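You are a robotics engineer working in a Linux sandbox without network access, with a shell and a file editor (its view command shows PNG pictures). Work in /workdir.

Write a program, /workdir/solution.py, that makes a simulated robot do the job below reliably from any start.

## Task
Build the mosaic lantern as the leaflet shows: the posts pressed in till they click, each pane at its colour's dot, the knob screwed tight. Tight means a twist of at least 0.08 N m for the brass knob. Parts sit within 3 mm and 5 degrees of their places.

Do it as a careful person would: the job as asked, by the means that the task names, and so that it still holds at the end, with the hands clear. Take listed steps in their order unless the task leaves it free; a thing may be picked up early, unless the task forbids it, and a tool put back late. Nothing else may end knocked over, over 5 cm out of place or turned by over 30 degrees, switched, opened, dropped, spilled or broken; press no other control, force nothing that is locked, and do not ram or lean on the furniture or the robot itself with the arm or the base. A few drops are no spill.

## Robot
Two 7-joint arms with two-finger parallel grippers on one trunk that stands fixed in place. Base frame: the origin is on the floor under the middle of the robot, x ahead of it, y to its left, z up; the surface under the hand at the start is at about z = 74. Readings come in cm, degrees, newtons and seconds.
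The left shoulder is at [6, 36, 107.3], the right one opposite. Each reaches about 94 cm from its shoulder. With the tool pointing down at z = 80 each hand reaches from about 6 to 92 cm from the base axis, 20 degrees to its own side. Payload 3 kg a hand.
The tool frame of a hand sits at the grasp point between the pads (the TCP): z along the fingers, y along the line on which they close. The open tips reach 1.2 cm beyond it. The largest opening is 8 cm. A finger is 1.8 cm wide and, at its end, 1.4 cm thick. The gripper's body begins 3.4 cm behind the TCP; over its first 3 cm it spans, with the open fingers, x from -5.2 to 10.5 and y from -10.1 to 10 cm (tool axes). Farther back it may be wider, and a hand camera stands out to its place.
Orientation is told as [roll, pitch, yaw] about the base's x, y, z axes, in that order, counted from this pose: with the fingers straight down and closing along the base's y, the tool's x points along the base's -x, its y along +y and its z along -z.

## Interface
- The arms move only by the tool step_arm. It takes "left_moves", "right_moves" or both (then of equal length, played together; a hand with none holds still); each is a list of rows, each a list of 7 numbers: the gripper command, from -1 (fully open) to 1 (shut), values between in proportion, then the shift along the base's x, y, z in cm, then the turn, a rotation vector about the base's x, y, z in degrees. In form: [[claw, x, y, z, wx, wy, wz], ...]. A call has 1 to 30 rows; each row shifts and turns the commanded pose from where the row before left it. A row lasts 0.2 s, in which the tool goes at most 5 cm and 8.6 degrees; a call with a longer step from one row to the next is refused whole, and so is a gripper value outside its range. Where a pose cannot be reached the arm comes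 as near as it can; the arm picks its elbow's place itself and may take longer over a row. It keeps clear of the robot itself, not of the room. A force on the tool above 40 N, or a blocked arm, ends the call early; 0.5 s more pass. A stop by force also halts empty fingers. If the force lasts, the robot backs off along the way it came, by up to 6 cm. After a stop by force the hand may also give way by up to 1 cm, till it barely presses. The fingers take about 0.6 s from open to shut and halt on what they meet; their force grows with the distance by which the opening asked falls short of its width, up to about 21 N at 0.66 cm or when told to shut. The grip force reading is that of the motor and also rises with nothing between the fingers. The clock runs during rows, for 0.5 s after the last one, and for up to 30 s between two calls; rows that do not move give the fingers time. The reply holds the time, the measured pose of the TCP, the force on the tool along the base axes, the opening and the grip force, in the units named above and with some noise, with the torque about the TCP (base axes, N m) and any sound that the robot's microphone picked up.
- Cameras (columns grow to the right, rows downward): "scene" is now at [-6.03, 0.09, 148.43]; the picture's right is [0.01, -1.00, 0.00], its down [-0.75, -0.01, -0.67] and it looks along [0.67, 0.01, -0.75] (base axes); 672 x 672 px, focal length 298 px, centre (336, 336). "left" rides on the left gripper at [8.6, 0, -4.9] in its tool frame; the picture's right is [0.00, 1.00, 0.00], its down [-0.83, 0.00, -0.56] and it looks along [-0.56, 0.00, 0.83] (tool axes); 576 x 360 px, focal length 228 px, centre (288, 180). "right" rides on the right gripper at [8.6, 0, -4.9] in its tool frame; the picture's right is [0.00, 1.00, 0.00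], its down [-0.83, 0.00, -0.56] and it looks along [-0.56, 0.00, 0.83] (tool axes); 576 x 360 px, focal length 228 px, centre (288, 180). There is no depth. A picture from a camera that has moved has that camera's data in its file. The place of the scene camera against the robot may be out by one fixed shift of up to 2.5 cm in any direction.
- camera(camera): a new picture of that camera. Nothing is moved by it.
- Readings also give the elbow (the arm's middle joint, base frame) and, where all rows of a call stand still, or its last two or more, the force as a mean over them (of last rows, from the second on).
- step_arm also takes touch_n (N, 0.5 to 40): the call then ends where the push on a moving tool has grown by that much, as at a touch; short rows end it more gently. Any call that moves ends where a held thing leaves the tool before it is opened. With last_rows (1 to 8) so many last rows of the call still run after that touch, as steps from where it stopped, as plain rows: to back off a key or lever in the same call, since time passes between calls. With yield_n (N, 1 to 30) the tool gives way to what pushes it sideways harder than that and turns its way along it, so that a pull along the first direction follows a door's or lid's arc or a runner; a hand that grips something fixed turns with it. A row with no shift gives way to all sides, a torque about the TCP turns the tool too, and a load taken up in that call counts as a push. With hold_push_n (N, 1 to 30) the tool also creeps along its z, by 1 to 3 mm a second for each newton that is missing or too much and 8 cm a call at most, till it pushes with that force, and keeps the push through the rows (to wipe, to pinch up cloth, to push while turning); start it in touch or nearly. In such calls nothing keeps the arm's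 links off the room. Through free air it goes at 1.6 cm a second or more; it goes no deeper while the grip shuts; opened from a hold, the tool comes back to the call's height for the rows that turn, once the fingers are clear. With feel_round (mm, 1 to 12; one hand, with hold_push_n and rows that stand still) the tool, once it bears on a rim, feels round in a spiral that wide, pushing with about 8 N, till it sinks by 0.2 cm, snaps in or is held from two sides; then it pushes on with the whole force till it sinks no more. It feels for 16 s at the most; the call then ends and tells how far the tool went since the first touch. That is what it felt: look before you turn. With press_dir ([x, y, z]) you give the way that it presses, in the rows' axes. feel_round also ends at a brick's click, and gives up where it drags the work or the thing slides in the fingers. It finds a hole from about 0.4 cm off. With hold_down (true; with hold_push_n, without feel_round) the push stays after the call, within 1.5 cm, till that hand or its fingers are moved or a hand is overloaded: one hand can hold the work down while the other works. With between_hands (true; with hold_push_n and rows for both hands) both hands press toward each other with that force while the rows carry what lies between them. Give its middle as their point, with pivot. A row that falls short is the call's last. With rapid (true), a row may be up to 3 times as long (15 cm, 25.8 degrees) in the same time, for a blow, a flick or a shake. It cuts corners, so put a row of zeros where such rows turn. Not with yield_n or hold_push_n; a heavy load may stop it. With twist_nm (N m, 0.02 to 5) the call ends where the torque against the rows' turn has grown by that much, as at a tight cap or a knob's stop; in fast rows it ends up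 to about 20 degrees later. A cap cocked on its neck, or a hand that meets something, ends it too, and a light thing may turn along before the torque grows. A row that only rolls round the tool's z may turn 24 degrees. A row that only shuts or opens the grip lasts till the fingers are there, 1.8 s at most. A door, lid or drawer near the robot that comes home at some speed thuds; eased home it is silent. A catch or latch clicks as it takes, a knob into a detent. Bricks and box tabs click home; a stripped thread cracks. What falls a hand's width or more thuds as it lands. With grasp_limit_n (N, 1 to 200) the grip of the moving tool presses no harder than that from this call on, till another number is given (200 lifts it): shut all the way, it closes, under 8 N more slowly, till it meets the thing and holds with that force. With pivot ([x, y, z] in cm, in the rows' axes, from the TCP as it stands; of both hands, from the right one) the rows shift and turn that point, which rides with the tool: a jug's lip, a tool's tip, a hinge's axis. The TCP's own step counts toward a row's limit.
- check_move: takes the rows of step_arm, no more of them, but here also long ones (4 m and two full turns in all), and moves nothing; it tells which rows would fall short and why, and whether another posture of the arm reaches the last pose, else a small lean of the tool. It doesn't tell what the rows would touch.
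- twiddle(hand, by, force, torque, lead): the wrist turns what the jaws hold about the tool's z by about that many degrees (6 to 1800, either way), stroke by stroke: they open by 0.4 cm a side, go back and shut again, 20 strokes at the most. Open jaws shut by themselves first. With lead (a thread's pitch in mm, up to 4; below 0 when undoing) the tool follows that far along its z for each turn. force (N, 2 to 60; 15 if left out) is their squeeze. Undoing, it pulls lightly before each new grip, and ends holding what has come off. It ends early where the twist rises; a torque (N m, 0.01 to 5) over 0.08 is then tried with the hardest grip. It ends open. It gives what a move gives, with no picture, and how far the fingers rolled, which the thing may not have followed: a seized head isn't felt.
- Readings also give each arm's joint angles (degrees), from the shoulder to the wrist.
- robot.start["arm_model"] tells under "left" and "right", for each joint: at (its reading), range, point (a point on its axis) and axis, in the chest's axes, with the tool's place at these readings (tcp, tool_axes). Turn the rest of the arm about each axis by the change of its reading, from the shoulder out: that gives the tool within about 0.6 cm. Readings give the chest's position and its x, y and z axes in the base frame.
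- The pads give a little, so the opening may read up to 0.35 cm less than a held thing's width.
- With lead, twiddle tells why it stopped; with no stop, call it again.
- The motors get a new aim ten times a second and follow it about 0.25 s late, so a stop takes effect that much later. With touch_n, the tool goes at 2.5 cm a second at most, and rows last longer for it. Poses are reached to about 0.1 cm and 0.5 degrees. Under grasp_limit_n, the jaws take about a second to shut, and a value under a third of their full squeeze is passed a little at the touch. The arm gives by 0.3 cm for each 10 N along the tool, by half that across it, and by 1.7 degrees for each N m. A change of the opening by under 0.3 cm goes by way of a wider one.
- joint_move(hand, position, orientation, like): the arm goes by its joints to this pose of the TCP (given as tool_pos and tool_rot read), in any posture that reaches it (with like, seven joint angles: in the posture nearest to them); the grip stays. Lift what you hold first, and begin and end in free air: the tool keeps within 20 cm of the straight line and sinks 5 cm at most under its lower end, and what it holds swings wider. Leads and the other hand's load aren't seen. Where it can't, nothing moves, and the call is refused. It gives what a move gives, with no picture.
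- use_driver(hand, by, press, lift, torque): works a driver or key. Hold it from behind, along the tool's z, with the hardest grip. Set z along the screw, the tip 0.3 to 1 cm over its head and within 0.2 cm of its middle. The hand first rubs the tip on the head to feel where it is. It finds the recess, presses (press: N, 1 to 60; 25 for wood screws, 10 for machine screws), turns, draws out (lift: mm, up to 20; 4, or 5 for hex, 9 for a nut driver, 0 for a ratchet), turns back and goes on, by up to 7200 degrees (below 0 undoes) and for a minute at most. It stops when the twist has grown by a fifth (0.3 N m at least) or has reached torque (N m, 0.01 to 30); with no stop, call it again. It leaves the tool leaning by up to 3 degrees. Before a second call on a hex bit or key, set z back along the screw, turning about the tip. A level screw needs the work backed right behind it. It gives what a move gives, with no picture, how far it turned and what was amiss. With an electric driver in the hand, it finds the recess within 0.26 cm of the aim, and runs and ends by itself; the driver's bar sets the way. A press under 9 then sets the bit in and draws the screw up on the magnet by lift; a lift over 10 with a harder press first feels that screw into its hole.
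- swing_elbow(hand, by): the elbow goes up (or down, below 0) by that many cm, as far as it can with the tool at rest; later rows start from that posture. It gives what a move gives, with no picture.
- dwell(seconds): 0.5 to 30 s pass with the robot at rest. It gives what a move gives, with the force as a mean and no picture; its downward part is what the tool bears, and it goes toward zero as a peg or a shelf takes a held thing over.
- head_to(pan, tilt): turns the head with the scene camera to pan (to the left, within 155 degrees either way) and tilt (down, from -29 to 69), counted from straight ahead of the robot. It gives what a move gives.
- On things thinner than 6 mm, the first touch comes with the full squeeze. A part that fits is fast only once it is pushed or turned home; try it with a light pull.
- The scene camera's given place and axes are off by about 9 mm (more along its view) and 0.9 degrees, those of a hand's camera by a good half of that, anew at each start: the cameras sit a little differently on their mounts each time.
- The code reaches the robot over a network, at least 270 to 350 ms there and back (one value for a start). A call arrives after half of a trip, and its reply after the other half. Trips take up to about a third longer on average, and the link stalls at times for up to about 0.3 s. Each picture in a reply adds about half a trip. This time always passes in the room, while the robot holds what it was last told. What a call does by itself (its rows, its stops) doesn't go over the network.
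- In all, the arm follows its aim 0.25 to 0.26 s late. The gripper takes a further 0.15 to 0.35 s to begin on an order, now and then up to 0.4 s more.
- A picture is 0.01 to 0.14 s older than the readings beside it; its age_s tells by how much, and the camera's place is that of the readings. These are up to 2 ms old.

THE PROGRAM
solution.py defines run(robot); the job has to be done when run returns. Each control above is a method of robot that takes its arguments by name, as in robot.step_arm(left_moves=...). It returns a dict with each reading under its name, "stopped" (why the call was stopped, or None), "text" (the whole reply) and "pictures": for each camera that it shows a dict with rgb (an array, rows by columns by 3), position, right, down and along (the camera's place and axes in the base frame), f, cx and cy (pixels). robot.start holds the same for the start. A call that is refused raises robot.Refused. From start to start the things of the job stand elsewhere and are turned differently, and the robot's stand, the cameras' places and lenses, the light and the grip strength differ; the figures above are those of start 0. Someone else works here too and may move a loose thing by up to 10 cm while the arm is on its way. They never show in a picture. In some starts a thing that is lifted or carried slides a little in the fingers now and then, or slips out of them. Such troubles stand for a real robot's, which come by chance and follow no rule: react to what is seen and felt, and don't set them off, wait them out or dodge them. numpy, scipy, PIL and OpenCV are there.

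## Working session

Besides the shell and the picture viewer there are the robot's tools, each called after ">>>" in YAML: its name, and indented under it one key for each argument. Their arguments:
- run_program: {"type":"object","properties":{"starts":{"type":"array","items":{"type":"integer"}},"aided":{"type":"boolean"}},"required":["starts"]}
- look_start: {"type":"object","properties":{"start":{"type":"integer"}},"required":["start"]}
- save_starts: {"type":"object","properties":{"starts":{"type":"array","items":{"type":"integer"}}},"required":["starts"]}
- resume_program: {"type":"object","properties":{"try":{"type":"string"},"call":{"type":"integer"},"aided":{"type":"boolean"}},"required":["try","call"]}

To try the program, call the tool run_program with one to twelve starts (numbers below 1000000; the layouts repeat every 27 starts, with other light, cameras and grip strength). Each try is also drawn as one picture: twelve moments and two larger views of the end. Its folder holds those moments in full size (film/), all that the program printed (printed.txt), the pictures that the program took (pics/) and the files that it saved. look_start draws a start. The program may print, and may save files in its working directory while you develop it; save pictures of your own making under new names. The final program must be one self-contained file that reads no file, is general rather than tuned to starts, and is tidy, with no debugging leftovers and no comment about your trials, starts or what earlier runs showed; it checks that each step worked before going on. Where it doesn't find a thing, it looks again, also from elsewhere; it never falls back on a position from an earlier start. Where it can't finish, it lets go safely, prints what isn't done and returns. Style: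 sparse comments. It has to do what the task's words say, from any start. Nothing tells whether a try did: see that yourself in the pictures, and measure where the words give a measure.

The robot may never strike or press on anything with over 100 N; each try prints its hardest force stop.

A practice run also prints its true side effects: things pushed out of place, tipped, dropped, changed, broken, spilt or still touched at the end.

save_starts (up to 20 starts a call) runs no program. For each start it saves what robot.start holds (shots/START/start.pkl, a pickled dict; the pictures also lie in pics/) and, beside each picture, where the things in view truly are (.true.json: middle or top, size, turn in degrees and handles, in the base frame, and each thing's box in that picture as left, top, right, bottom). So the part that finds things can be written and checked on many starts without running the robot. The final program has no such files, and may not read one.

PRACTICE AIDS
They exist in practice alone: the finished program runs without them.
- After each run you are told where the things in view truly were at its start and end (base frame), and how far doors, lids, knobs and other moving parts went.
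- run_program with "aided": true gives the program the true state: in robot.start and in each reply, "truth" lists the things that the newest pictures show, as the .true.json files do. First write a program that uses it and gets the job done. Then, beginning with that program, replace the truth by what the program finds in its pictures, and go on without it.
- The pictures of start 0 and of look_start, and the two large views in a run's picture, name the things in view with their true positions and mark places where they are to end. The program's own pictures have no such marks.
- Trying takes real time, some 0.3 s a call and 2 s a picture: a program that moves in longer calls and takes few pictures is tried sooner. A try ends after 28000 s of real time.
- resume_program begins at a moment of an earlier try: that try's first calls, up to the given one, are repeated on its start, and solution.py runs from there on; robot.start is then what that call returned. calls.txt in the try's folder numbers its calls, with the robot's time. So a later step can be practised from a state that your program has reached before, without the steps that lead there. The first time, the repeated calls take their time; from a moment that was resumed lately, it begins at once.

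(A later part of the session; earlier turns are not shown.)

```bash
cd /workdir; cat src/b_wshape.py; cat src/c_arm.py
```

```text
# ---------------------------------------------------------------- parts, found by their outlines

def contour(view, corners, count=100):
    """Points along the outline of a convex piece as the camera sees it, and their outward normals in the picture."""
    pixels = view.project(corners)
    ring = cv2.convexHull(pixels.astype(np.float32), returnPoints=False)[:, 0]
    ring = np.r_[ring, ring[0]]
    sides = np.diff(pixels[ring], axis=0)
    lengths = np.linalg.norm(sides, axis=1) + 1e-6
    ends = np.r_[0, lengths.cumsum()]
    marks = np.arange(0.3, ends[-1], max(1.5, ends[-1] / count))
    side = np.searchsorted(ends, marks) - 1
    points = np.transpose([np.interp(marks, ends, axis) for axis in corners[ring].T])
    return points, (sides[:, ::-1] * (1, -1) / lengths[:, None])[side]


class Outline:
    """What one view should show of the edges of some parts, to be tried at nearby places."""

    def __init__(self, view, parts, others, count=100):
        """With None for the others, nothing is taken to be hidden."""
        self.view, self.strokes, self.length = view, [], 0
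        for part in parts:
            for k, piece in enumerate(SHAPES[part.kind][:1 if part.upright and part.kind != "knob" else 2]):
                corners = apply(part.pose, piece)
                if apply(inverse(view.camera), corners)[:, 2].min() < 0.5:
                    continue
                points, normals = contour(view, corners, count)
                lit = apply(inverse(view.tool), points)[:, 2] > view.shade
                points, normals = points[lit], normals[lit]
                self.length += len(points)
                if others is not None:
                    free = view.sees(points, (*parts, *others), part, k)
                    points, normals = points[free], normals[free]
                if len(points):
                    self.strokes.append(("yellow" if k and part.kind == "candle" else part.stuff, points, normals))

    def places(self, points, moves):
        return self.view.project(points @ moves[:, :3, :3].transpose(0, 2, 1) + moves[:, None, :3, 3])

    def contrast(self, moves, blur):
        """For each move and each point, how much more the inside is like the part than the outside."""
        view, columns = self.view, [np.zeros((len(moves), 0))]
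        for stuff, points, normals in self.strokes:
            pixels, across = self.places(points, moves), (blur + 1.3) * normals
            image = view.likeness(stuff, blur)
            step = sample(image, pixels - across) - sample(image, pixels + across)
            columns.append(np.where(view.shows(pixels), step, np.nan))
        return np.hstack(columns)

    def sharpness(self, moves):
        columns = [np.zeros((len(moves), 0))]
        for _, points, normals in self.strokes:
            pixels = self.places(points, moves)
            step = sample(self.view.rgb, pixels - 0.8 * normals) - sample(self.view.rgb, pixels + 0.8 * normals)
            columns.append(np.linalg.norm(step, axis=-1).clip(0, 0.7))
        return np.hstack(columns)

    def travel(self, moves):
        """How many pixels each move shifts each point across the outline."""
        columns = [((self.places(points, moves) - self.view.project(points)) * normals).sum(axis=-1)
                   for _, points, normals in self.strokes]
        return np.abs(np.hstack([np.zeros((len(moves), 0))] + columns))


def moved(parts, move):
    return [part.at(move @ part.pose) for part in parts]


def share(steps):
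    return np.nansum(steps, axis=1) / np.maximum(np.isfinite(steps).sum(axis=1), 0.45 * steps.shape[1] + 1)


def match(views, parts, others):
    """How well the views bear these parts out, from 0 to about 1."""
    outlines = [Outline(view, parts, others) for view in views]
    steps = np.hstack([outline.contrast(np.eye(4)[None], 1) for outline in outlines])
    return np.nansum(steps) / max(np.isfinite(steps).sum(), 0.25 * max(outline.length for outline in outlines), 1)


def refine(views, parts, others, frame, spans):
    """The move that lays the parts' outline best on the views; spans limit its shifts and turns in this frame."""
    spans, free, best = np.array(spans, float), np.flatnonzero(spans), np.zeros(6)
    ticks = np.linspace(-1, 1, {1: 41, 2: 15, 3: 9, 4: 5}.get(len(free), 3))
    grid = np.zeros((len(ticks) ** len(free), 6))
    grid[:, free] = list(itertools.product(ticks, repeat=len(free)))
    reach = spans.copy()
    for _ in range(12):
        def moves(steps):
            return frame @ motions(best + steps) @ inverse(motions(best[None])[0]) @ inverse(frame)

        here = moved(parts, frame @ motions(best[None])[0] @ inverse(frame))
        outlines = [Outline(view, here, others, 200 // len(parts) + 40) for view in views]
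        travel = np.hstack([outline.travel(moves(np.diag(reach * (ticks[1] - ticks[0]))[free])) for outline in outlines])
        if travel.shape[1] < 8:
            break
        coarseness = travel.max(axis=1)
        blur = int(np.clip(coarseness.max() / 2 + 0.5, 1, 8))
        weights = (travel ** 2 / ((travel ** 2).sum(axis=1, keepdims=True) + 1e-9)).sum(axis=0)
        steps = (best + grid * reach).clip(-spans, spans) - best
        scores = np.nan_to_num(np.hstack([outline.contrast(moves(steps), blur) for outline in outlines]))
        if coarseness.max() < 1.1:
            scores = ramp(scores, 0, 0.6) * np.hstack([outline.sharpness(moves(steps)) for outline in outlines])
        best = best + steps[(scores @ weights - 1e-3 * (grid ** 2).sum(axis=1)).argmax()]
        if coarseness.max() < 0.3:
            break
        reach[free] *= np.where(coarseness > 0.4 * coarseness.max(), max(0.3, 0.62 - 0.03 * len(ticks)), 1)
    return frame @ motions(best[None])[0] @ inverse(frame)


def search(views, parts, others, yaws):
    """Where in the work area these parts, given about the origin, show best: (match, move)."""
    offsets = level_grid(np.arange(-4, 4, 0.5), np.arange(-4, 4, 0.5), 0.0).reshape(-1, 3)
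    moves = motions(np.c_[offsets, 0 * offsets])
    rivals = [part.surface()[::4, :2] for part in others if part.stuff == parts[0].stuff]
    room = 0.4 * np.ptp(SHAPES[parts[0].kind][0][:, :2], axis=0).min()
    found = []
    for centre in level_grid(*(np.arange(low + 4, high, 8) for low, high in WORK_AREA), TABLE).reshape(-1, 3):
        places = centre + offsets + parts[0].middle[2] * UP
        likely = np.max([sample(view.likeness(parts[0].stuff, 2), view.project(places)) for view in views], axis=0) > 0.2
        for points in rivals:
            likely &= np.linalg.norm(places[:, None, :2] - points, axis=-1).min(axis=1) > room
        for yaw in yaws if likely.any() else ():
            pose = shift(*centre) @ turn(z=yaw)
            outlines = [Outline(view, moved(parts, pose), None, 16 + 32 // len(parts)) for view in views]
            scores = share(np.hstack([outline.contrast(moves[likely], 2) for outline in outlines]))
            found.append((scores.max(), moves[likely][scores.argmax()] @ pose))
    found.sort(key=lambda item: -item[0])
    tried, best = [], (0, None)
    for _, pose in found:
        if len(tried) < 4 and all(gap(spot(pose), place) > 2.5 for place in tried):
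            tried.append(spot(pose))
            pose = refine(views, moved(parts, pose), others, pose, (0.8, 0.8, 0, 0, 0, 8 * (len(yaws) > 1))) @ pose
            best = max(best, (match(views, moved(parts, pose), others), pose), key=lambda item: item[0])
    return best


def tipped(view, pane):
    """The pose to which a seated pane has tipped: its top face shows as a smooth strip between two edges."""
    across = np.arange(-50, 51) * 0.025
    patch = np.log(0.3 + sample(view.rgb, view.project(apply(pane.pose, level_grid(np.linspace(-1.5, 1.5, 21), across, 10.0)))))
    profile = np.median(patch, axis=0)
    edges = np.linalg.norm(profile[6:] - profile[:-6], axis=1)
    rough = np.convolve(np.abs(np.diff(patch, axis=0)).mean(axis=(0, 2)), np.ones(7) / 7, "same")[10:-10]
    scores = np.sqrt(edges[14:] * edges[:-14]) * ramp(profile[10:-10] @ TINTS[pane.colour], 0, 0.1) / (0.01 + rough)
    return pane.pose @ turn(x=-np.degrees(across[10 + scores.argmax()] / 10))


# ---------------------------------------------------------------- fallen parts, found where all views agree

def evidence(view, part, others):
    """For each pixel: 1 where it shows the part's stuff that no other part explains, below 0 where the part cannot be.

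    The first layer holds for points above the holders' tops, the second for points that these can hide."""
    rivals, tall, low = (cv2.dilate(view.cover(parts, TABLE), np.ones((5, 5))) for parts in (
        [other for other in others if other.stuff == part.stuff], [other for other in others if other.kind in GRASPS], others))
    likeness = (view.likeness(part.stuff, 1) - view.likeness("wood", 1)).clip(0) * (1 - rivals)
    return np.dstack([likeness - 0.7 * (1 - likeness) * (1 - np.maximum(screens, rivals)) for screens in (tall, low)])


def likely_poses(views, part, others):
    """Poses of the part's middle that put its inside on the evidence of all views, best first."""
    maps, random = [evidence(view, part, others) for view in views], np.random.default_rng(len(views))
    core = CORES[part.kind] - part.at(np.eye(4)).middle

    def support(points):
        votes = sum(sample(image, view.project(points)) for view, image in zip(views, maps)) / len(views)
        return np.where(points[..., 2] > TABLE + RIM, votes[..., 0], votes[..., 1]) - 2 * (TABLE + 0.1 - points[..., 2]).clip(0)

    def merit(poses):
        return support(core @ poses[..., :3, :3].swapaxes(-1, -2) + poses[..., None, :3, 3]).mean(axis=-1)

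    places = np.concatenate([level_grid(*(np.arange(*span, 0.5) for span in WORK_AREA), TABLE + z).reshape(-1, 3)
                             for z in np.arange(0.3, 18, 0.7)])
    weights = support(places).clip(0) ** 3 + 1e-12
    a, b, c = random.choice(places, (3, 40000), p=weights / weights.sum()) + random.normal(0, 0.15, (3, 40000, 3))
    near = np.flatnonzero(np.linalg.norm(a - b, axis=1) < 10)[:5000]
    axes = np.linalg.qr(np.stack([b - a, c - a, np.cross(b - a, c - a)], axis=-1)[near])[0][..., [1, 2, 0]]
    poses = np.tile(np.eye(4), (len(near), 1, 1))
    poses[:, :3, :3], poses[:, :3, 3] = axes * np.linalg.det(axes)[:, None, None], (a + b)[near] / 2
    poses = poses[np.argsort(-merit(poses))[:80]]
    for scale in np.geomspace(1, 0.1, 24):
        steps = random.normal(size=(len(poses), 24, 6)) * scale * (0.5, 0.5, 1.5, 9, 9, 25)
        steps[:, 0] = 0
        trials = poses[:, None] @ motions(steps.reshape(-1, 6)).reshape(len(poses), -1, 4, 4)
        poses = trials[np.arange(len(poses)), merit(trials).argmax(axis=1)]
    return poses[np.argsort(-merit(poses))]


def search_fallen(views, part, others):
    """How a part lies or leans anywhere in the work area: (match, pose)."""
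    middle = shift(*part.at(np.eye(4)).middle)
    flips = [turn(x=angle) for angle in ((0, 90, 180, 270) if part.kind == "knob" else (0, 180))]
    spans = (0.5, 0.5, 1.2, *(2 * [30 if part.kind == "knob" else 6]), 10 * (part.kind in SPINS))
    tried, best = [], (0, None)
    for pose in likely_poses(views, part, others):
        if len(tried) < 3 and all(np.linalg.norm(spot(pose - p)) > 1.5 or abs(pose[:3, 2] @ p[:3, 2]) < 0.95 for p in tried):
            tried.append(pose)
            for trial in (part.at(pose @ flip @ inverse(middle)) for flip in flips):
                for _ in range(2 * (trial.pose[2, 2] > (0 if part.kind == "pane" else -0.8))):
                    trial.pose = refine(views, [trial], others, trial.pose @ middle, spans) @ trial.pose
                    sunk = max(0, TABLE - 0.2 - trial.surface()[:, 2].min())
                    best = max(best, (match(views, [trial], others) - 0.3 * sunk, trial.pose), key=lambda item: item[0])
    return best

# ---------------------------------------------------------------- the arms

def hand_boxes(opening):
    """Lower and upper corners of boxes round the hand, in the tool's frame; the fingertips come first."""
    pad = opening / 2
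    return np.array([
        [(-0.95, pad, -0.9), (0.95, pad + 1.45, 1.2)],
        [(-0.95, -pad - 1.45, -0.9), (0.95, -pad, 1.2)],
        [(-1.1, pad + 0.3, -3.4), (1.1, pad + 2.1, -0.9)],
        [(-1.1, -pad - 2.1, -3.4), (1.1, -pad - 0.3, -0.9)],
        [(-2.2, -10.2, -12.0), (2.2, 10.2, -3.4)],
        [(-5.2, -1.8, -9.0), (-2.2, 1.8, -4.2)],
        [(2.2, -1.8, -10.0), (8.0, 1.8, -6.4)],
        [(7.7, -2.3, -8.5), (10.2, 2.3, -4.6)],
        [(10.2, -2.3, -8.5), (11.6, 2.3, -5.6)],
        [(-5.5, -9.5, -25.0), (5.5, 9.5, -11.0)],
    ])


def hand_clearance(tool, opening, obstacles):
    """The least room between the hand and the obstacle points or (fingers apart) the table."""
    boxes = hand_boxes(opening)
    corners = np.concatenate([box_corners(box) for box in boxes[4:]])
    room = apply(tool, corners)[:, 2].min() - TABLE
    points = apply(inverse(tool), obstacles)
    points = points[(np.abs(points[:, :2]).max(axis=1) < 14) & (points[:, 2] < 4)][:, None]
    if len(points):
        outside = np.maximum(boxes[:, 0] - points, points - boxes[:, 1]).clip(0)
        room = min(room, np.sqrt((outside ** 2).sum(axis=2).min()))
    return room


class Arm:
    def __init__(self, robot, hand):
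        self.robot, self.hand = robot, hand
        self.side = 1 if hand == "left" else -1
        self.shoulder = np.array([6.0, 36.0 * self.side, 107.3])
        self.home = tool_at([48, 42 * self.side, TABLE + 30], 0)
        self.lens = Lens()
        self.opening = 8.0
        self.load = None  # the part in the fingers
        self.hold = None  # its pose in the tool's frame
        self.view = None  # the latest picture
        self.read(robot.start)

    def read(self, reply):
        self.pose = shift(*reply[self.hand + "_tool_pos"])
        self.pose[:3, :3] = Rotation.from_euler("xyz", reply[self.hand + "_tool_rot"], degrees=True).as_matrix()
        self.pose = self.pose @ FINGERS_DOWN
        self.width = reply[self.hand + "_width"]
        self.force = np.array(reply[self.hand + "_wrist_force"])
        self.text = reply["text"]
        self.stopped = reply["stopped"]
        if self.load:
            self.load.pose = self.pose @ self.hold

    def slack(self, tool):
        """How much farther the elbow could comfortably stretch at this pose."""
        axis = tool[:3, 2]
        reach = spot(tool) - 20.7 * axis - self.shoulder
        return 70.5 - np.linalg.norm(reach - 8.8 * unit(reach - axis * (reach @ axis)))

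    def twist(self, tool):
        """The wrist's roll; the joint allows about -205 to 115."""
        roll = self.side * (heading(tool[:3, 1]) - 90 - heading(spot(tool) - self.shoulder))
        return (roll + 225) % 360 - 225

    def strain(self, tool):
        slack, twist = self.slack(tool), self.twist(tool)
        if slack < -0.3 or not -175 < twist < 100:
            return np.inf
        return 0.5 * max(0, 3 - slack) + ((twist + 10) / 110) ** 2

    def rows(self, start, end, pace):
        """A straight line along which the wrist rolls the way its joint allows."""
        yaws = [heading(spot(p) - self.shoulder) + self.side * self.twist(p) for p in (start, end)]
        lean = turn_between(turn(z=-yaws[0]) @ start, turn(z=-yaws[1]) @ end)
        line, roll = spot(end) - spot(start), yaws[1] - yaws[0]
        n = int(max(np.linalg.norm(line) / pace, (abs(roll) + np.linalg.norm(lean)) / 8)) + 1
        steps = [turn(z=yaws[0] + roll * k / n) @ turn(*lean * k / n) @ turn(z=-yaws[0]) for k in range(n + 1)]
        return [[*line / n, *turn_between(a, b)] for a, b in zip(steps, steps[1:])]

    def play(self, rows, **guard):
        claw = float(np.clip(1 - self.opening / 4, -1, 1))
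        for first in range(0, len(rows), 30):
            moves = [[claw, *map(float, row)] for row in rows[first:first + 30]]
            self.read(self.robot.step_arm(**{self.hand + "_moves": moves}, **guard))
            if self.load and ("left the tool" in (self.stopped or "") or self.width < GRASPS[self.load.kind][1] - 0.25):
                part, self.load = self.load, None
                raise Dropped(f"the {part} slipped out of the fingers", part)
            if self.stopped:
                return False
        return True

    def move(self, *goals, pace=4.0, rest=2, **guard):
        """Goes through the goals; False if something ended the move early."""
        legs = zip((self.pose,) + goals, goals)
        return self.play([row for a, b in legs for row in self.rows(a, b, pace)] + [[0] * 6] * rest, **guard)

    def rise(self, by, **options):
        return self.move(shift(z=by) @ self.pose, **options)

    def travel(self, goal, **guard):
        """Up, across above everything on the table, and down."""
        height = max(TRAVEL, min(self.pose[2, 3], goal[2, 3]))
        over = [at_height(p, height) for p in (self.pose, goal) if p[2, 3] < height - 0.3]
        return self.move(*over, goal, pace=3.0 if self.load else 4.5, **guard)

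    def settle(self, goal, point=(0, 0, 0), within=0.05, tries=6):
        """Corrects till a point of the tool's frame stands where the goal has it."""
        for _ in range(tries):
            error = apply(goal, point) - apply(self.pose, point)
            askew = np.linalg.norm(turn_between(self.pose, goal)) > 0.6
            if np.hypot(*error[:2]) < within and abs(error[2]) < 0.15 and not askew:
                break
            if not self.move(goal if askew else shift(*error * (0.8 if np.linalg.norm(error) < 0.25 else 1)) @ self.pose, rest=1):
                return False
        return True

    def jaws(self, opening, **options):
        self.opening = opening
        self.play([[0] * 6], **options)

    def let_go(self, by=1.2):
        self.load = None
        self.jaws(self.width + by)

    def ease_off(self, opening, wide):
        """Lets a pane come to rest between barely parted fingers before they leave it."""
        self.load, self.opening = None, wide
        rows = [[1 - opening / 4] + [0] * 6] * 5 + [[1 - wide / 4] + [0] * 6] + [[1 - wide / 4, 0, 0, 1, 0, 0, 0]] * 3
        self.read(self.robot.step_arm(**{self.hand + "_moves": rows}))

    def look(self):
        self.view = View(self.robot.camera(camera=self.hand)["pictures"][self.hand], self)
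        return self.view
```

```bash
cd /workdir; cat src/d_1scene.py
```

```text
# ---------------------------------------------------------------- what is where

# How far a close look may correct a loose part (shifts and turns in its own frame), and the match it must reach.
LEEWAY = {
    "base": ((1.0, 1.0, 0, 0, 0, 5), 0.35),
    "holder": ((1.5, 1.5, 0, 0, 0, 6), 0.35),
    "rack": ((1.2, 1.2, 0, 0, 0, 4), 0.3),
    "post": ((0.2, 0.2, 0, 0, 0, 0), 0.3),
    "pane": ((0.6, 0.5, 0, 5.5, 0, 0), 0.3),
    "candle": ((2.5, 2.5, 0, 0, 0, 0), 0.45),
    "roof": ((2.0, 2.0, 0, 0, 0, 8), 0.5),
    "knob": ((2.0, 2.0, 0, 0, 0, 0), 0.3),
}
SEARCH_YAWS = {"holder": range(0, 180, 10), "rack": range(0, 180, 6), "roof": range(0, 60, 10)}


def levelled(pose):
    return shift(*spot(pose)) @ turn(z=heading(pose[:3, 0]))


def lean(pose):
    return np.degrees(np.arccos(np.clip(pose[2, 2], -1, 1)))


class Scene:
    def __init__(self):
        self.base, self.holder, self.rack = Part("base"), Part("holder"), Part("rack")
        self.candle, self.roof, self.knob = Part("candle"), Part("roof"), Part("knob")
        self.posts = [Part("post") for _ in HOLES]
        self.panes = [Part("pane") for _ in SLOTS]
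        self.parts = [self.base, self.holder, self.rack, self.roof, self.candle, self.knob, *self.posts, *self.panes]
        self.colours = None  # of the dots

    def others(self, *left_out):
        return [part for part in self.parts if part.pose is not None and part not in left_out]

    def obstacles(self, *left_out):
        parts = [part.at(levelled(part.pose)) if part.upright else part for part in self.others(*left_out)]
        return np.concatenate([part.surface() for part in parts])

    def group(self, part):
        return [part] + [other for other in self.parts if other.carrier is part]

    def move(self, part, move):
        for member in self.group(part):
            member.pose = move @ member.pose

    def put(self, part, pose):
        self.move(part, pose @ inverse(part.pose))

    def fitted(self, part):
        return part.carrier is self.base

    def search(self, part, views):
        """Looks for a standing part, with what it carries, all over the work area."""
        members = self.group(part)
        yaws = SEARCH_YAWS.get(part.kind, [0])
        if part.pose is None:
            group = [part.at(np.eye(4))]
            group += [Part("post", hole) for hole in HOLDER_HOLES if part is self.holder]
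            group += [Part("pane", slot) for slot in RACK_SLOTS if part is self.rack]
        else:
            group = moved(members, inverse(levelled(part.pose)) if part.upright else inverse(part.pose))
            if part in (self.base, self.holder, self.rack):
                yaws = heading(part.pose[:3, 0]) + np.arange(-18, 19, 6)
        quality, pose = search(views, group, self.others(*members), yaws)
        if quality < LEEWAY[part.kind][1]:
            return False
        for member, model in zip(members + {"holder": self.posts, "rack": self.panes}.get(part.kind, []), group):
            member.pose, member.carrier = pose @ model.pose, None if member is part else part
        return True

    def sort_panes(self, views):
        """Gives each pane in the rack its colour and its lean."""
        trials = []
        for pane in self.panes:
            trials.append({})
            for colour in PANE_ORDER:
                trial, others = Part("pane", pane.pose, colour), self.others(pane)
                trial.pose = refine(views, [trial], others, pane.pose, (0, 0, 0, 5, 0, 0)) @ pane.pose
                trials[-1][colour] = (match(views, [trial], others), trial.pose)
        order = max(itertools.permutations(PANE_ORDER * 2),
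                    key=lambda colours: sum(trial[colour][0] for trial, colour in zip(trials, colours)))
        for pane, trial, colour in zip(self.panes, trials, order):
            pane.colour, pane.pose = colour, trial[colour][1]

    def see(self, part, views, spans=None):
        """Corrects a part's pose from close by; False if it is not there."""
        if part.carrier in (self.holder, self.rack) and not self.see(part.carrier, views):
            return False
        group, others = self.group(part), self.others(*self.group(part))
        move = refine(views, group, others, part.pose @ shift(z=0.7), spans or LEEWAY[part.kind][0])
        if match(views, moved(group, move), others) < LEEWAY[part.kind][1]:
            return False
        self.move(part, move)
        return True

    def stands_still(self, part, view):
        """Whether the outline bears out a pose that was measured more finely before."""
        pose = part.pose
        still = self.see(part, [view]) and gap(spot(pose), part.position) < 0.3
        self.put(part, pose)
        return still

    def dots_near(self, view, radius):
        x, y, _ = self.base.position
        yaws = heading(self.base.pose[:3, 0]) + np.arange(-9, 10, 3)
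        pose = search_base([view], ((x - radius, x + radius), (y - radius, y + radius)), self.colours, yaws)[0]
        return pose, sight_dots(view, pose, self.colours, self.others(self.base))

    def see_dots(self, view):
        """Measures the base by its dots; False if too few show."""
        pose, seen = self.base.pose, sight_dots(view, self.base.pose, self.colours, self.others(self.base))
        if len(seen) < 2:
            pose, seen = self.dots_near(view, 1.5)
        if len(seen) < 2:
            return False
        pose, error = fit_base([(view, seen)], pose)
        if error < 0.6:
            self.put(self.base, pose)
        return error < 0.6

    def see_held(self, arm, view):
        """Measures how the load sits in the fingers, where it may have slid down."""
        part, frame, others = arm.load, levelled(view.tool), self.others(arm.load)
        if part.kind == "roof":
            move = refine([view], [part], others, frame, (0.5, 0.3, 1.2, 0, 0, 3))
        else:
            spare = SHAPES[part.kind][0][:, 2].max() - (view.tool[2, 3] - part.position[2]) + 1.2
            lowered = shift(z=0.4 - spare / 2)
            move = refine([view], moved([part], lowered), others, frame, (0, 0.25, spare / 2 + 0.1, 0, 0, 0)) @ lowered
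            if abs(move[2, 3]) < 0.4:
                move = refine([view], [part], others, frame, (0 if part.kind == "post" else 0.3, 0.25, 0, 0, 0, 0))
        if match([view], moved([part], move), others) < 0.25:
            return False
        part.pose = move @ part.pose
        arm.hold = inverse(arm.pose) @ part.pose
        return True
```

```bash
cd /workdir; cat src/d_2job.py; cat src/z_debug.py
```

```text
# ---------------------------------------------------------------- the job

# How far above its seat a part first meets the rim of what takes it.
ENTRY = {"candle": 1.2, "post": 1.1, "pane": 1.2, "roof": 0.9}
# Pairs of (x, y to the hand's own side, height, yaw to the middle) from which the hands look over the table.
LOOKOUTS = ((58, 19, 30, 0), (63, 27, 33, 35), (53, 15, 26, -15))
# Roll, tilt, height and setback of the tool for the views of the base that calibrate a camera.
CALIBRATION_POSES = ((65, 18, 21, 12), (65, 0, 15, 0), (0, 0, 14.5, 1), (0, 22, 22, 14), (-55, 0, 21, 2), (-110, 0, 15, 0))
NUDGES = ((0, 0), (0, 0.12), (0, -0.12), (0.17, 0), (-0.17, 0))


def passing(points, start, end):
    """How near the level line from start to end comes to the points."""
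    line, offsets = (end - start)[:2], points[:, :2] - start[:2]
    along = (offsets @ line / max(line @ line, 1e-9)).clip(0, 1)
    return np.linalg.norm(offsets - along[:, None] * line, axis=1).min()


class Job(Scene):
    def __init__(self, robot):
        super().__init__()
        self.robot = robot
        self.left, self.right = self.arms = Arm(robot, "left"), Arm(robot, "right")

    def other(self, arm):
        return self.right if arm is self.left else self.left

    def use(self, arm):
        """Takes the other arm out of this one's way."""
        idle = self.other(arm)
        if gap(spot(idle.pose), spot(idle.home)) > 3:
            idle.travel(idle.home)
        return arm

    # ------------------------------------------------------------ looking

    def overview(self, lookout):
        x, y, height, yaw = lookout
        views = []
        for arm in sorted(self.arms, key=lambda a: a.side * a.pose[1, 3]):
            if not arm.load:
                arm.move(at_height(arm.pose, max(arm.pose[2, 3], TRAVEL)), rest=0)
                arm.opening = 8.0
            arm.travel(tool_at([x, y * arm.side, TABLE + height], -yaw * arm.side))
            views.append(arm.look())
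        return views

    def survey(self):
        """Finds the base, checks both cameras on its dots and then finds the rest."""
        for lookout in LOOKOUTS:
            views = self.overview(lookout)
            self.base.pose, self.colours = search_base(views, WORK_AREA)
            if self.calibrate():
                break
        else:
            raise Trouble("the base cannot be found")
        for part in (self.holder, self.rack, self.roof, self.candle, self.knob):
            if not self.search(part, views):
                views = views + self.find(part)
        self.sort_panes(views)

    def calibrate(self):
        centre, sightings = self.base.position, []
        for arm in (self.right, self.left):
            outward = unit((centre - self.use(arm).shoulder) * (1, 1, 0))
            arm.lens.offset, missed = np.eye(4), 0
            for roll, tilt, height, back in CALIBRATION_POSES:
                yaw = heading(outward) + arm.side * roll
                tool = tool_at(centre + height * UP - back * direction(yaw), yaw, tilt)
                while arm.slack(tool) < 1:
                    tool = shift(*-0.5 * outward) @ tool
                arm.travel(tool)
                view = arm.look()
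                sightings.append((view, self.dots_near(view, 2.5)[1]))
                missed += len(sightings[-1][1]) < 3
                if missed > 2:
                    return False
        sightings = [(view, seen) for view, seen in sightings if len(seen) > 1]
        self.base.pose, error = fit_lenses([arm.lens for arm in self.arms], sightings, self.base.pose)
        return error < 0.5

    def find(self, part):
        """Looks the table over, from more and more places, for a part that is not where it was thought to be."""
        views = []
        for lookout in LOOKOUTS:
            views += self.overview(lookout)
            if self.search(part.carrier or part, views):
                return views
        raise Trouble(f"the {part} cannot be found")

    def viewpoints(self, arm, tool, for_load):
        """Poses turned like this one, best first, that show the base's dots and the load's foot against the mat."""
        rims = apply(self.base.pose, (DOTS[:, None] + rings((0.5, 0), sides=4)).reshape(-1, 3))
        standing, ranked = self.others(self.base, arm.load), []
        for back, aside in itertools.product((-6, -2, 2, 6, 10), (-12, -8, -4, 0, 4, 8, 12)):
            pose = tool.copy()
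            pose[:3, 3] = self.base.position + back * tool[:3, 0] - 20 * tool[:3, 2] + aside * tool[:3, 1]
            pose = at_height(pose, TRAVEL + 0.5)
            if arm.strain(pose) == np.inf or self.other(arm).side * pose[1, 3] > 18:
                continue
            view, load = arm.view.imagined(pose), [arm.load.at(pose @ arm.hold)] if arm.load else []
            merit = min(4, view.sees(rims, standing + load).reshape(6, 4).all(axis=1).sum())
            merit -= 3 * (merit < 2) + 0.06 * gap(spot(pose), spot(tool)) + 0.3 * arm.strain(pose)
            if for_load and arm.load.kind != "roof":
                foot = load[0].position + SHAPES[arm.load.kind][0][:, 0].max() * levelled(pose)[:3, 0]
                rays = foot + rings(*((0.7, z) for z in (1, 0, -1, -2, -3)), sides=4) - spot(view.camera)
                behind = spot(view.camera) + rays * (TABLE - view.camera[2, 3]) / rays[:, 2:]
                clear = view.sees(behind, standing) & (np.abs(behind[:, 0] - 70) < 16) & (np.abs(behind[:, 1]) < 30)
                merit += 8 * clear.mean() + 3 * clear.all()
            ranked.append((merit, pose))
        return [pose for _, pose in sorted(ranked, key=lambda item: -item[0])[:5:2]]

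    def views_from(self, arm, poses):
        for pose in poses:
            arm.travel(pose)
            yield arm.look()

    def inspect(self, arm, tool):
        """Measures how the load, if any, sits in the fingers, and where the base stands."""
        if arm.load:
            if not any(self.see_held(arm, view) for view in self.views_from(arm, self.viewpoints(arm, tool, True))):
                raise Trouble(f"the {arm.load} cannot be seen in the fingers")
            if self.see_dots(arm.view) or arm.load is self.roof and self.stands_still(self.base, arm.view):
                return
        looker = self.other(arm) if arm.load is self.roof else arm
        for _ in range(2):
            poses = self.viewpoints(self.use(looker), tool if looker is arm else looker.home, False)
            if any(self.see_dots(view) for view in self.views_from(looker, poses)):
                self.use(arm)
                return
            self.find(self.base)
        raise Trouble("the base cannot be measured")

    # ------------------------------------------------------------ choosing how to hold

    def spins(self, part, pose):
        return [pose @ turn(z=spin) for spin in SPINS.get(part.kind, ANY_SPIN)]

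    def cheapest(self, options, opening, obstacles):
        """The (cost, arm, tool) that is best once the room round the hand is counted, on the way down too."""
        best = (np.inf, None, None)
        for cost, arm, tool in sorted(options, key=lambda option: option[0]):
            if cost >= best[0]:
                break
            room = min(hand_clearance(shift(z=z) @ tool, opening, obstacles) for z in (0, 3, 6, 9))
            if room > 0.1 and cost + 2 * max(0, 1.2 - room) < best[0]:
                best = (cost + 2 * max(0, 1.2 - room), arm, tool)
        return best

    def plan_grasp(self, part, target, arms):
        """The arm and tool pose that take the standing part so that it can be set at the target."""
        height, _, opening = GRASPS[part.kind]
        place = levelled(part.pose) @ shift(z=height)
        options = []
        for arm, tilt in itertools.product(arms, (0, 5, 10, 15, 20, 25)):
            for yaw in SPINS["pane"] if part.kind == "pane" else ANY_SPIN:
                grip = tool_at((0, 0, 0), yaw, tilt)
                cost = arm.strain(place @ grip) + 0.08 * tilt
                if cost < np.inf:
                    cost += min(arm.strain(pose @ shift(z=height) @ grip) for pose in self.spins(part, target))
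                    options.append((cost, arm, place @ grip))
        _, arm, tool = self.cheapest(options, opening, self.obstacles(part))
        if arm is None:
            raise Trouble(f"no hand can get at the {part}")
        return arm, tool

    def plan_release(self, arm, target):
        """The tool pose that best sets the load at the target, or at a pose that looks the same."""
        tools = [pose @ inverse(arm.hold) for pose in self.spins(arm.load, target)]
        options = [(arm.strain(tool) + 0.002 * np.linalg.norm(turn_between(arm.pose, tool)), arm, tool)
                   for tool in tools]
        tool = self.cheapest(options, arm.width + 1.2, self.obstacles(arm.load))[2]
        if tool is None:
            raise Trouble(f"the {arm.load} cannot be brought to its place")
        return tool

    # ------------------------------------------------------------ taking and putting

    def reach_for(self, part, target, arms):
        """Brings open fingers round a standing part, after a close look at it."""
        height, _, opening = GRASPS[part.kind]
        top = SHAPES[part.kind][0][:, 2].max()
        for _ in range(6):
            arm, tool = self.plan_grasp(part, target, arms)
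            poses = [shift(z=top - height + 5) @ tool]
            if part.kind == "pane" and not self.fitted(part):  # seen edge-on, a pane hardly shows where its ends are
                poses.insert(0, min((poses[0] @ shift(y=aside) for aside in (-5, 5)), key=arm.strain))
            self.use(arm).travel(at_height(poses[0], TRAVEL), rest=0)
            arm.opening, expected, views = opening, part.position, []
            for pose in poses:
                arm.move(pose, pace=3)
                views.append(arm.look())
            if not (self.fitted(part) or self.see(part, views)):
                self.find(part)
            elif gap(expected, part.position) < 1.5:
                tool = self.plan_grasp(part, target, [arm])[1]
                leaning = apply(part.pose, top * UP) - part.position - top * UP
                arm.move(shift(*leaning + (top - height + 1.8) * UP) @ tool, rest=0)
                if arm.move(tool, pace=0.5, touch_n=8, rest=1) and arm.settle(tool, within=0.08, tries=3):
                    return arm
        raise Trouble(f"the fingers cannot be brought round the {part}")

    def take(self, part, target, arms):
        _, width, opening = GRASPS[part.kind]
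        for _ in range(3):
            arm = self.reach_for(part, target, arms)
            arm.jaws(0.0)
            if abs(arm.width - width) < 0.3:
                arm.hold = inverse(arm.pose) @ levelled(part.pose)
                arm.hold[1, 3] = 0
                arm.load, part.carrier = part, None
                arm.rise(2.5, pace=0.8, rest=0)
                return arm
            arm.jaws(opening)
        raise Trouble(f"the {part} cannot be gripped")

    def height_over(self, arm, tool):
        return arm.pose[2, 3] - tool[2, 3]

    def enter(self, arm, tool, force):
        """Lowers the load's foot past the rim and presses it home; False if it bears on something first."""
        entry, foot = ENTRY[arm.load.kind], spot(arm.hold)
        if self.height_over(arm, tool) > entry + 3:
            over = shift(z=11.3 if arm.load.kind == "pane" else entry + 4) @ tool
            arm.move(at_height(tool, arm.pose[2, 3]), over, pace=3, rest=1)
            arm.settle(over, foot, within=0.12, tries=2)
        near = shift(z=entry + 0.4) @ tool
        if not (arm.move(near, pace=0.5, touch_n=6, rest=1) and arm.settle(near, foot)):
            return False
        for _ in range(3):
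            arm.rise(-self.height_over(arm, tool) - 0.03 * force - 0.5, pace=0.15, touch_n=force, rest=0)
            if not 0.25 < self.height_over(arm, tool) < entry - 0.15:
                break
        return self.height_over(arm, tool) < entry / 2

    def insert(self, arm, seat, force):
        """Sets the load into its seat in the base."""
        part = arm.load
        for spread in (1, 2, 1, 3):
            self.inspect(arm, self.plan_release(arm, self.base.pose @ seat))
            tool = self.plan_release(arm, self.base.pose @ seat)
            for nudge in spread * np.array(NUDGES):
                if self.enter(arm, shift(*tool[:3, :2] @ nudge * (1, 1, 0)) @ tool, force):
                    return tool
                if self.height_over(arm, tool) > ENTRY[part.kind] + 0.7:
                    break
                arm.rise(0.6)
            arm.rise(2, pace=0.8, rest=0)
        raise Trouble(f"the {part} does not go in")

    def fitted_at(self, part, pose):
        part.pose, part.carrier = pose, self.base

    def set_down(self, arm, place):
        tool = self.plan_release(arm, shift(*place))
        arm.travel(shift(z=3.5) @ tool)
        arm.move(shift(z=-0.4) @ tool, pace=0.3, touch_n=4)
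        arm.load.pose = levelled(at_height(arm.load.pose, TABLE))
        arm.let_go()

    # ------------------------------------------------------------ the steps

    def choose_site(self):
        """Where the base must stand for both arms to reach all of it, and whether the knob is in the way."""
        start, knob = self.base.position, self.knob.position
        fixed = [part.surface() for part in (self.holder, self.rack, self.roof)]
        allowed = [min(8.6, passing(points, start, start) - 0.05) for points in fixed]
        best = (np.inf, None, None)
        for site in level_grid(np.arange(61, 78, 0.5), np.arange(-15, 16, 0.5), TABLE).reshape(-1, 3):
            left, right = (gap(site, arm.shoulder) for arm in self.arms)
            blocked = gap(site, knob) < 14.5 or passing(knob[None], start, site) < 9.8
            cost = max(0, left - 70) + 0.5 * max(0, right - 74) + 0.1 * gap(start, site) + 3 * blocked
            if left > 73 or right > 78 or cost > best[0]:
                continue
            if all(passing(points, start, site) > room for points, room in zip(fixed, allowed)):
                cost += sum(0.5 * max(0, 10 - passing(points, site, site)) for points in fixed)
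                best = min(best, (cost, site, blocked), key=lambda option: option[0])
        if best[1] is None:
            raise Trouble("there is no room for the base within reach")
        return best[1:]

    def set_aside(self, part, site):
        obstacles = self.obstacles(part)
        places = [place for place in level_grid(np.arange(57.0, 75), np.arange(-28.0, 28), TABLE).reshape(-1, 3)
                  if gap(place, site) > 16 and passing(place[None], self.base.position, site) > 11]
        place = min(places, key=lambda p: gap(p, part.position) + 3 * max(0, 7 - passing(obstacles, p, p)))
        self.set_down(self.take(part, shift(*place), self.arms), place)

    def fit_candle(self):
        arm = self.take(self.candle, self.base.pose @ RECESS, self.arms)
        self.insert(arm, RECESS, 6)
        arm.let_go()
        self.fitted_at(self.candle, self.base.pose @ RECESS)
        self.inspect(arm, arm.pose)
        if not self.see(self.candle, [arm.view], (0.2, 0.2, 0, 0, 0, 0)):
            raise Trouble("the candle does not stand in its recess")

    def draw_base_near(self):
        """Slides the base, by the candle in it, to where both arms reach all of it."""
        for _ in range(3):
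            site, blocked = self.choose_site()
            if blocked:
                self.set_aside(self.knob, site)
            elif gap(site, self.base.position) < 2:
                return
            pull = shift(*(site - self.base.position) * (1, 1, 0))
            arm = self.reach_for(self.candle, pull @ self.candle.pose, self.arms)
            arm.jaws(0.0)
            start = spot(arm.pose)
            arm.move(pull @ arm.pose, pace=0.5, touch_n=20)
            self.move(self.base, shift(*(spot(arm.pose) - start) * (1, 1, 0)))
            arm.let_go()
            self.inspect(arm, arm.pose)

    def fit_post(self, hole):
        post = min((p for p in self.posts if not self.fitted(p)), key=lambda p: gap(p.position, self.left.shoulder))
        arm = self.take(post, self.base.pose @ hole, [self.left])
        self.insert(arm, hole, 14)
        if "snap" not in arm.text:
            arm.rise(-1.0, pace=0.15, touch_n=22, rest=0)
        if "snap" not in arm.text:
            raise Trouble("a post does not click")
        arm.let_go()
        self.fitted_at(post, self.base.pose @ hole)

    def fit_pane(self, k):
        pane = next(p for p in self.panes if not self.fitted(p) and p.colour == self.colours[k])
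        arm = self.take(pane, self.base.pose @ SLOTS[k], [self.left])
        tool = self.insert(arm, SLOTS[k], 5)
        tool = tool @ shift(y=arm.hold[1, 3])
        arm.settle(at_height(tool, arm.pose[2, 3]), within=0.06, tries=3)
        arm.ease_off(0.7, 1.7)
        self.fitted_at(pane, self.base.pose @ SLOTS[k])
        self.straighten(arm)

    def see_panes(self, arm, panes):
        """Measures the lean of the panes in the base, from above."""
        above = arm.pose.copy()
        above[:3, 3] = self.base.position + 20 * UP + 1.5 * levelled(above)[:3, 0]
        around = [shift(*self.base.position) @ turn(z=yaw) @ shift(*-self.base.position) @ above for yaw in (60, -60, 120, -120)]
        for pose in [above] + sorted(around, key=arm.strain)[:2]:
            arm.move(at_height(arm.pose, above[2, 3]), pose)
            self.see_dots(arm.look())
            for pane in panes:
                pane.pose = min((self.base.pose @ slot for slot in SLOTS), key=lambda p: gap(spot(p), pane.position))
            panes = [pane for pane in panes if not self.see(pane, [arm.view], (0, 0, 0, 5.5, 0, 0))]
            if not panes:
                return
        raise Trouble(f"a {panes[0]} does not stand in its slot")

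    def straighten(self, arm):
        """A pane can tip over to one side of its slot; the fingers stand it up again."""
        panes = [pane for pane in self.panes if self.fitted(pane)]
        for _ in range(10):
            self.see_panes(arm, panes)
            pane = max(panes, key=lambda p: lean(p.pose))
            if lean(pane.pose) < 1.8:
                return
            self.reach_for(pane, levelled(pane.pose), [arm]).ease_off(0.6, 1.7)
        raise Trouble(f"a {pane} keeps leaning")

    def fit_roof(self):
        for _ in range(3):
            self.inspect(self.right, self.right.home)
            arm = self.take(self.roof, self.base.pose @ EAVES, [self.right])
            tool = self.insert(arm, EAVES, 6)
            arm.let_go()
            self.fitted_at(self.roof, tool @ arm.hold)
            arm.rise(7)
            if self.see(self.roof, [arm.look()], (0.5, 0.5, 1.0, 3, 3, 3)):
                error = inverse(tool @ arm.hold) @ self.roof.pose
                if np.linalg.norm(spot(error)) < 0.4 and lean(error) < 2.5:
                    return
        raise Trouble("the roof does not sit on the posts")

    def fit_knob(self):
        arm = self.take(self.knob, self.roof.pose @ STUD, [self.right])
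        arm.travel(shift(z=6) @ self.plan_release(arm, self.roof.pose @ STUD))
        view = arm.look()
        if not (self.see_held(arm, view) and self.see(self.roof, [view], (1.0, 1.0, 0, 0, 0, 3))):
            raise Trouble("the roof's stud cannot be measured")
        tool = self.plan_release(arm, levelled(self.roof.pose) @ STUD)
        arm.move(shift(z=0.8) @ tool, pace=0.5, touch_n=6)
        arm.settle(shift(z=0.8) @ tool, spot(arm.hold))
        arm.rise(-1.3, pace=0.12, touch_n=4)
        arm.load = None
        for _ in range(5):
            arm.read(self.robot.twiddle(hand=arm.hand, by=1440, force=15, torque=0.14, lead=1.0))
            if "torque" in (arm.stopped or ""):
                break
        tight = "torque" in (arm.stopped or "")
        arm.opening = 5
        arm.rise(4, pace=1)
        self.fitted_at(self.knob, levelled(self.roof.pose) @ CAP)
        if not (tight and self.see(self.knob, [arm.look()], (0, 0, 0.8, 0, 0, 0))):
            raise Trouble("the knob is not tight")

    def attempt(self, step, *arguments):
        for _ in range(5):
            try:
                return step(*arguments)
            except Dropped as dropped:
                part = dropped.args[1]
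                print(dropped.args[0])
                part.pose = at_height(levelled(part.pose), TABLE)
                self.find(part)
        raise Trouble(f"the {part} keeps slipping")

    def build(self):
        self.survey()
        self.attempt(self.fit_candle)
        self.attempt(self.draw_base_near)
        for hole in sorted(HOLES, key=lambda h: -gap(spot(self.base.pose @ h), self.left.shoulder)):
            self.attempt(self.fit_post, hole)
        for colour in PANE_ORDER:
            for k in range(6):
                if self.colours[k] == colour:
                    self.attempt(self.fit_pane, k)
        self.attempt(self.fit_roof)
        self.attempt(self.fit_knob)


def run(robot):
    job = Job(robot)
    try:
        job.build()
    except Trouble as trouble:
        print("Not done:", trouble.args[0])
    job.overview(LOOKOUTS[0])

# ======== dev only: logging
import pickle as _pk, sys as _sys
_LOG=open('log.txt','w'); _N=[0,0]; _JOB=[None]
_print=print
def print(*a,**k):
    _print(*a,**k); _print(*a,**k,file=_LOG,flush=True)
def dbg(*a): _print(*a,file=_LOG,flush=True)
def _who(d=2):
    f=_sys._getframe(d); n=[]
    while f and len(n)<12:
        if f.f_code.co_name not in('run','_run','build','<module>','move','rise','play','_w','<genexpr>','<listcomp>','_read','read','<lambda>'): n.append(f.f_code.co_name)
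        if f.f_code.co_name in('build','run'): break
        f=f.f_back
    return '<'.join(n[:4])
_read0=Arm.read
def _read(self,reply):
    _read0(self,reply); self.reply=reply
    extra=[l for l in reply['text'].split('\n') if not l.startswith(('t:','left_','right_','chest','head','left joints','right joints','stops so far'))]
    s=' '.join(extra).replace('; the commanded pose now lies on the row\'s line, as far along as the tool got','').replace('the force on the tool changed by as much as was asked','TOUCH')
    h=self.hand
    dbg(f"{reply['t']:.1f} {h[0]} {_who()} p{reply[h+'_tool_pos']} r{reply[h+'_tool_rot']} F{reply[h+'_wrist_force']} M{reply.get(h+'_mean force','')} T{reply[h+'_torque']} w{self.width} j4 {reply[h+'_joint angles'][3]} j7 {reply[h+'_joint angles'][6]} {s}")
    if reply['stopped'] and 'as much as was asked' not in reply['stopped'] and 'torque asked' not in reply['stopped']: _print('!!STOP',reply['t'],_who(),reply['stopped'][:150])
Arm.read=_read
def _now(): return max(a.reply['t'] for a in _JOB[0].arms)
def _look(self):
    r=self.robot.camera(camera=self.hand); pic=r['pictures'][self.hand]; v=self.view=View(pic,self); v.truth=r.get('truth'); _N[0]+=1; v.n=_N[0]
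    tag=_sys._getframe(1).f_code.co_name.replace('views_from','inspect').replace('see_panes','straighten'); job=_JOB[0]
    meta={k:x for k,x in pic.items() if k!='rgb'}
    _pk.dump(dict(png=cv2.imencode('.png',pic['rgb'])[1],pic=meta,hand=self.hand,pose=self.pose,width=self.width,truth=v.truth,offset=self.lens.offset,grey=self.lens.grey,
        t=_now(),who=_who(1),hold=self.hold if self.load else None,load=job.parts.index(self.load) if self.load else None,colours=job.colours,
        lenses={a.hand:(a.lens.offset,a.lens.grey) for a in job.arms},
        parts=[(p.kind,p.colour,p.pose,job.parts.index(p.carrier) if p.carrier else None) for p in job.parts]),open(f'v{_N[0]:03d}_{tag}.pkl','wb'))
    dbg('   PIC',_N[0],tag)
    return v
Arm.look=_look
_init0=Job.__init__
def _init(self,robot): _JOB[0]=self; _init0(self,robot)
Job.__init__=_init
def _wrap(cls,name,show):
    f=getattr(cls,name)
    def _w(self,*a,**k):
        before={p:p.pose for p in self.parts}; r=f(self,*a,**k); show(self,r,before,*a); return r
    setattr(cls,name,_w)
def _name(part): return {'base':'lantern base','candle':'pillar candle','roof':'lantern roof','knob':'brass knob','post':'brass post','holder':'post holder','rack':'pane holder'}.get(part.kind) or f'{part.colour} mosaic pane'
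def _err(part,view):
    ts=[t for t in view.truth or [] if t['name']==_name(part)]
    if not ts or part.pose is None: return ''
    t=min(ts,key=lambda t:np.linalg.norm(t['centre']-part.middle))
    return f"ERR {((apply(part.pose,[0,0,t['size'][2]/2])-t['centre'])@levelled(view.tool)[:3,:3]).round(2)} tilt {lean(part.pose):.1f}/{t['tilt']}"
_match0=match; _Q=[0]
def match(*a): _Q[0]=_match0(*a); return _Q[0]
def _d(p,b): return (p.position-spot(b[p])).round(2) if b[p] is not None and p.pose is not None else ''
def _see(s,r,b,part,views,*a):
    dbg('   see',_now(),part,r,f'q{_Q[0]:.2f}',_d(part,b),f'lean {lean(part.pose):.1f}',_err(part,views[-1]))
_wrap(Scene,'see',_see)
def _held(s,r,b,arm,view):
    d=_d(arm.load,b); (dbg if r and abs(d[2])<.4 else print)('   held',_now(),arm.load,r,f'q{_Q[0]:.2f}',(d@levelled(view.tool)[:3,:3]).round(2),_err(arm.load,view))
_wrap(Scene,'see_held',_held)
_wrap(Scene,'search',lambda s,r,b,part,views:(dbg if r and b[part] is None else print)('   search',_now(),part,r,part.pose is not None and part.position.round(1),_err(part,views[-1])))
_wrap(Scene,'see_dots',lambda s,r,b,v:dbg('   dots',_now(),r,s.base.position.round(3),round(heading(s.base.pose[:3,0]),2),_err(s.base,v)))
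_wrap(Job,'calibrate',lambda s,r,b:(dbg if r else print)('   cal',r,[(spot(arm.lens.offset).round(3),turn_between(np.eye(4),arm.lens.offset).round(2)) for arm in s.arms],s.base.position.round(3),round(heading(s.base.pose[:3,0]),2)))
_wrap(Job,'enter',lambda s,r,b,arm,tool,force:dbg('   enter',_now(),arm.load,r,(spot(arm.pose)-spot(tool)).round(2)))
```

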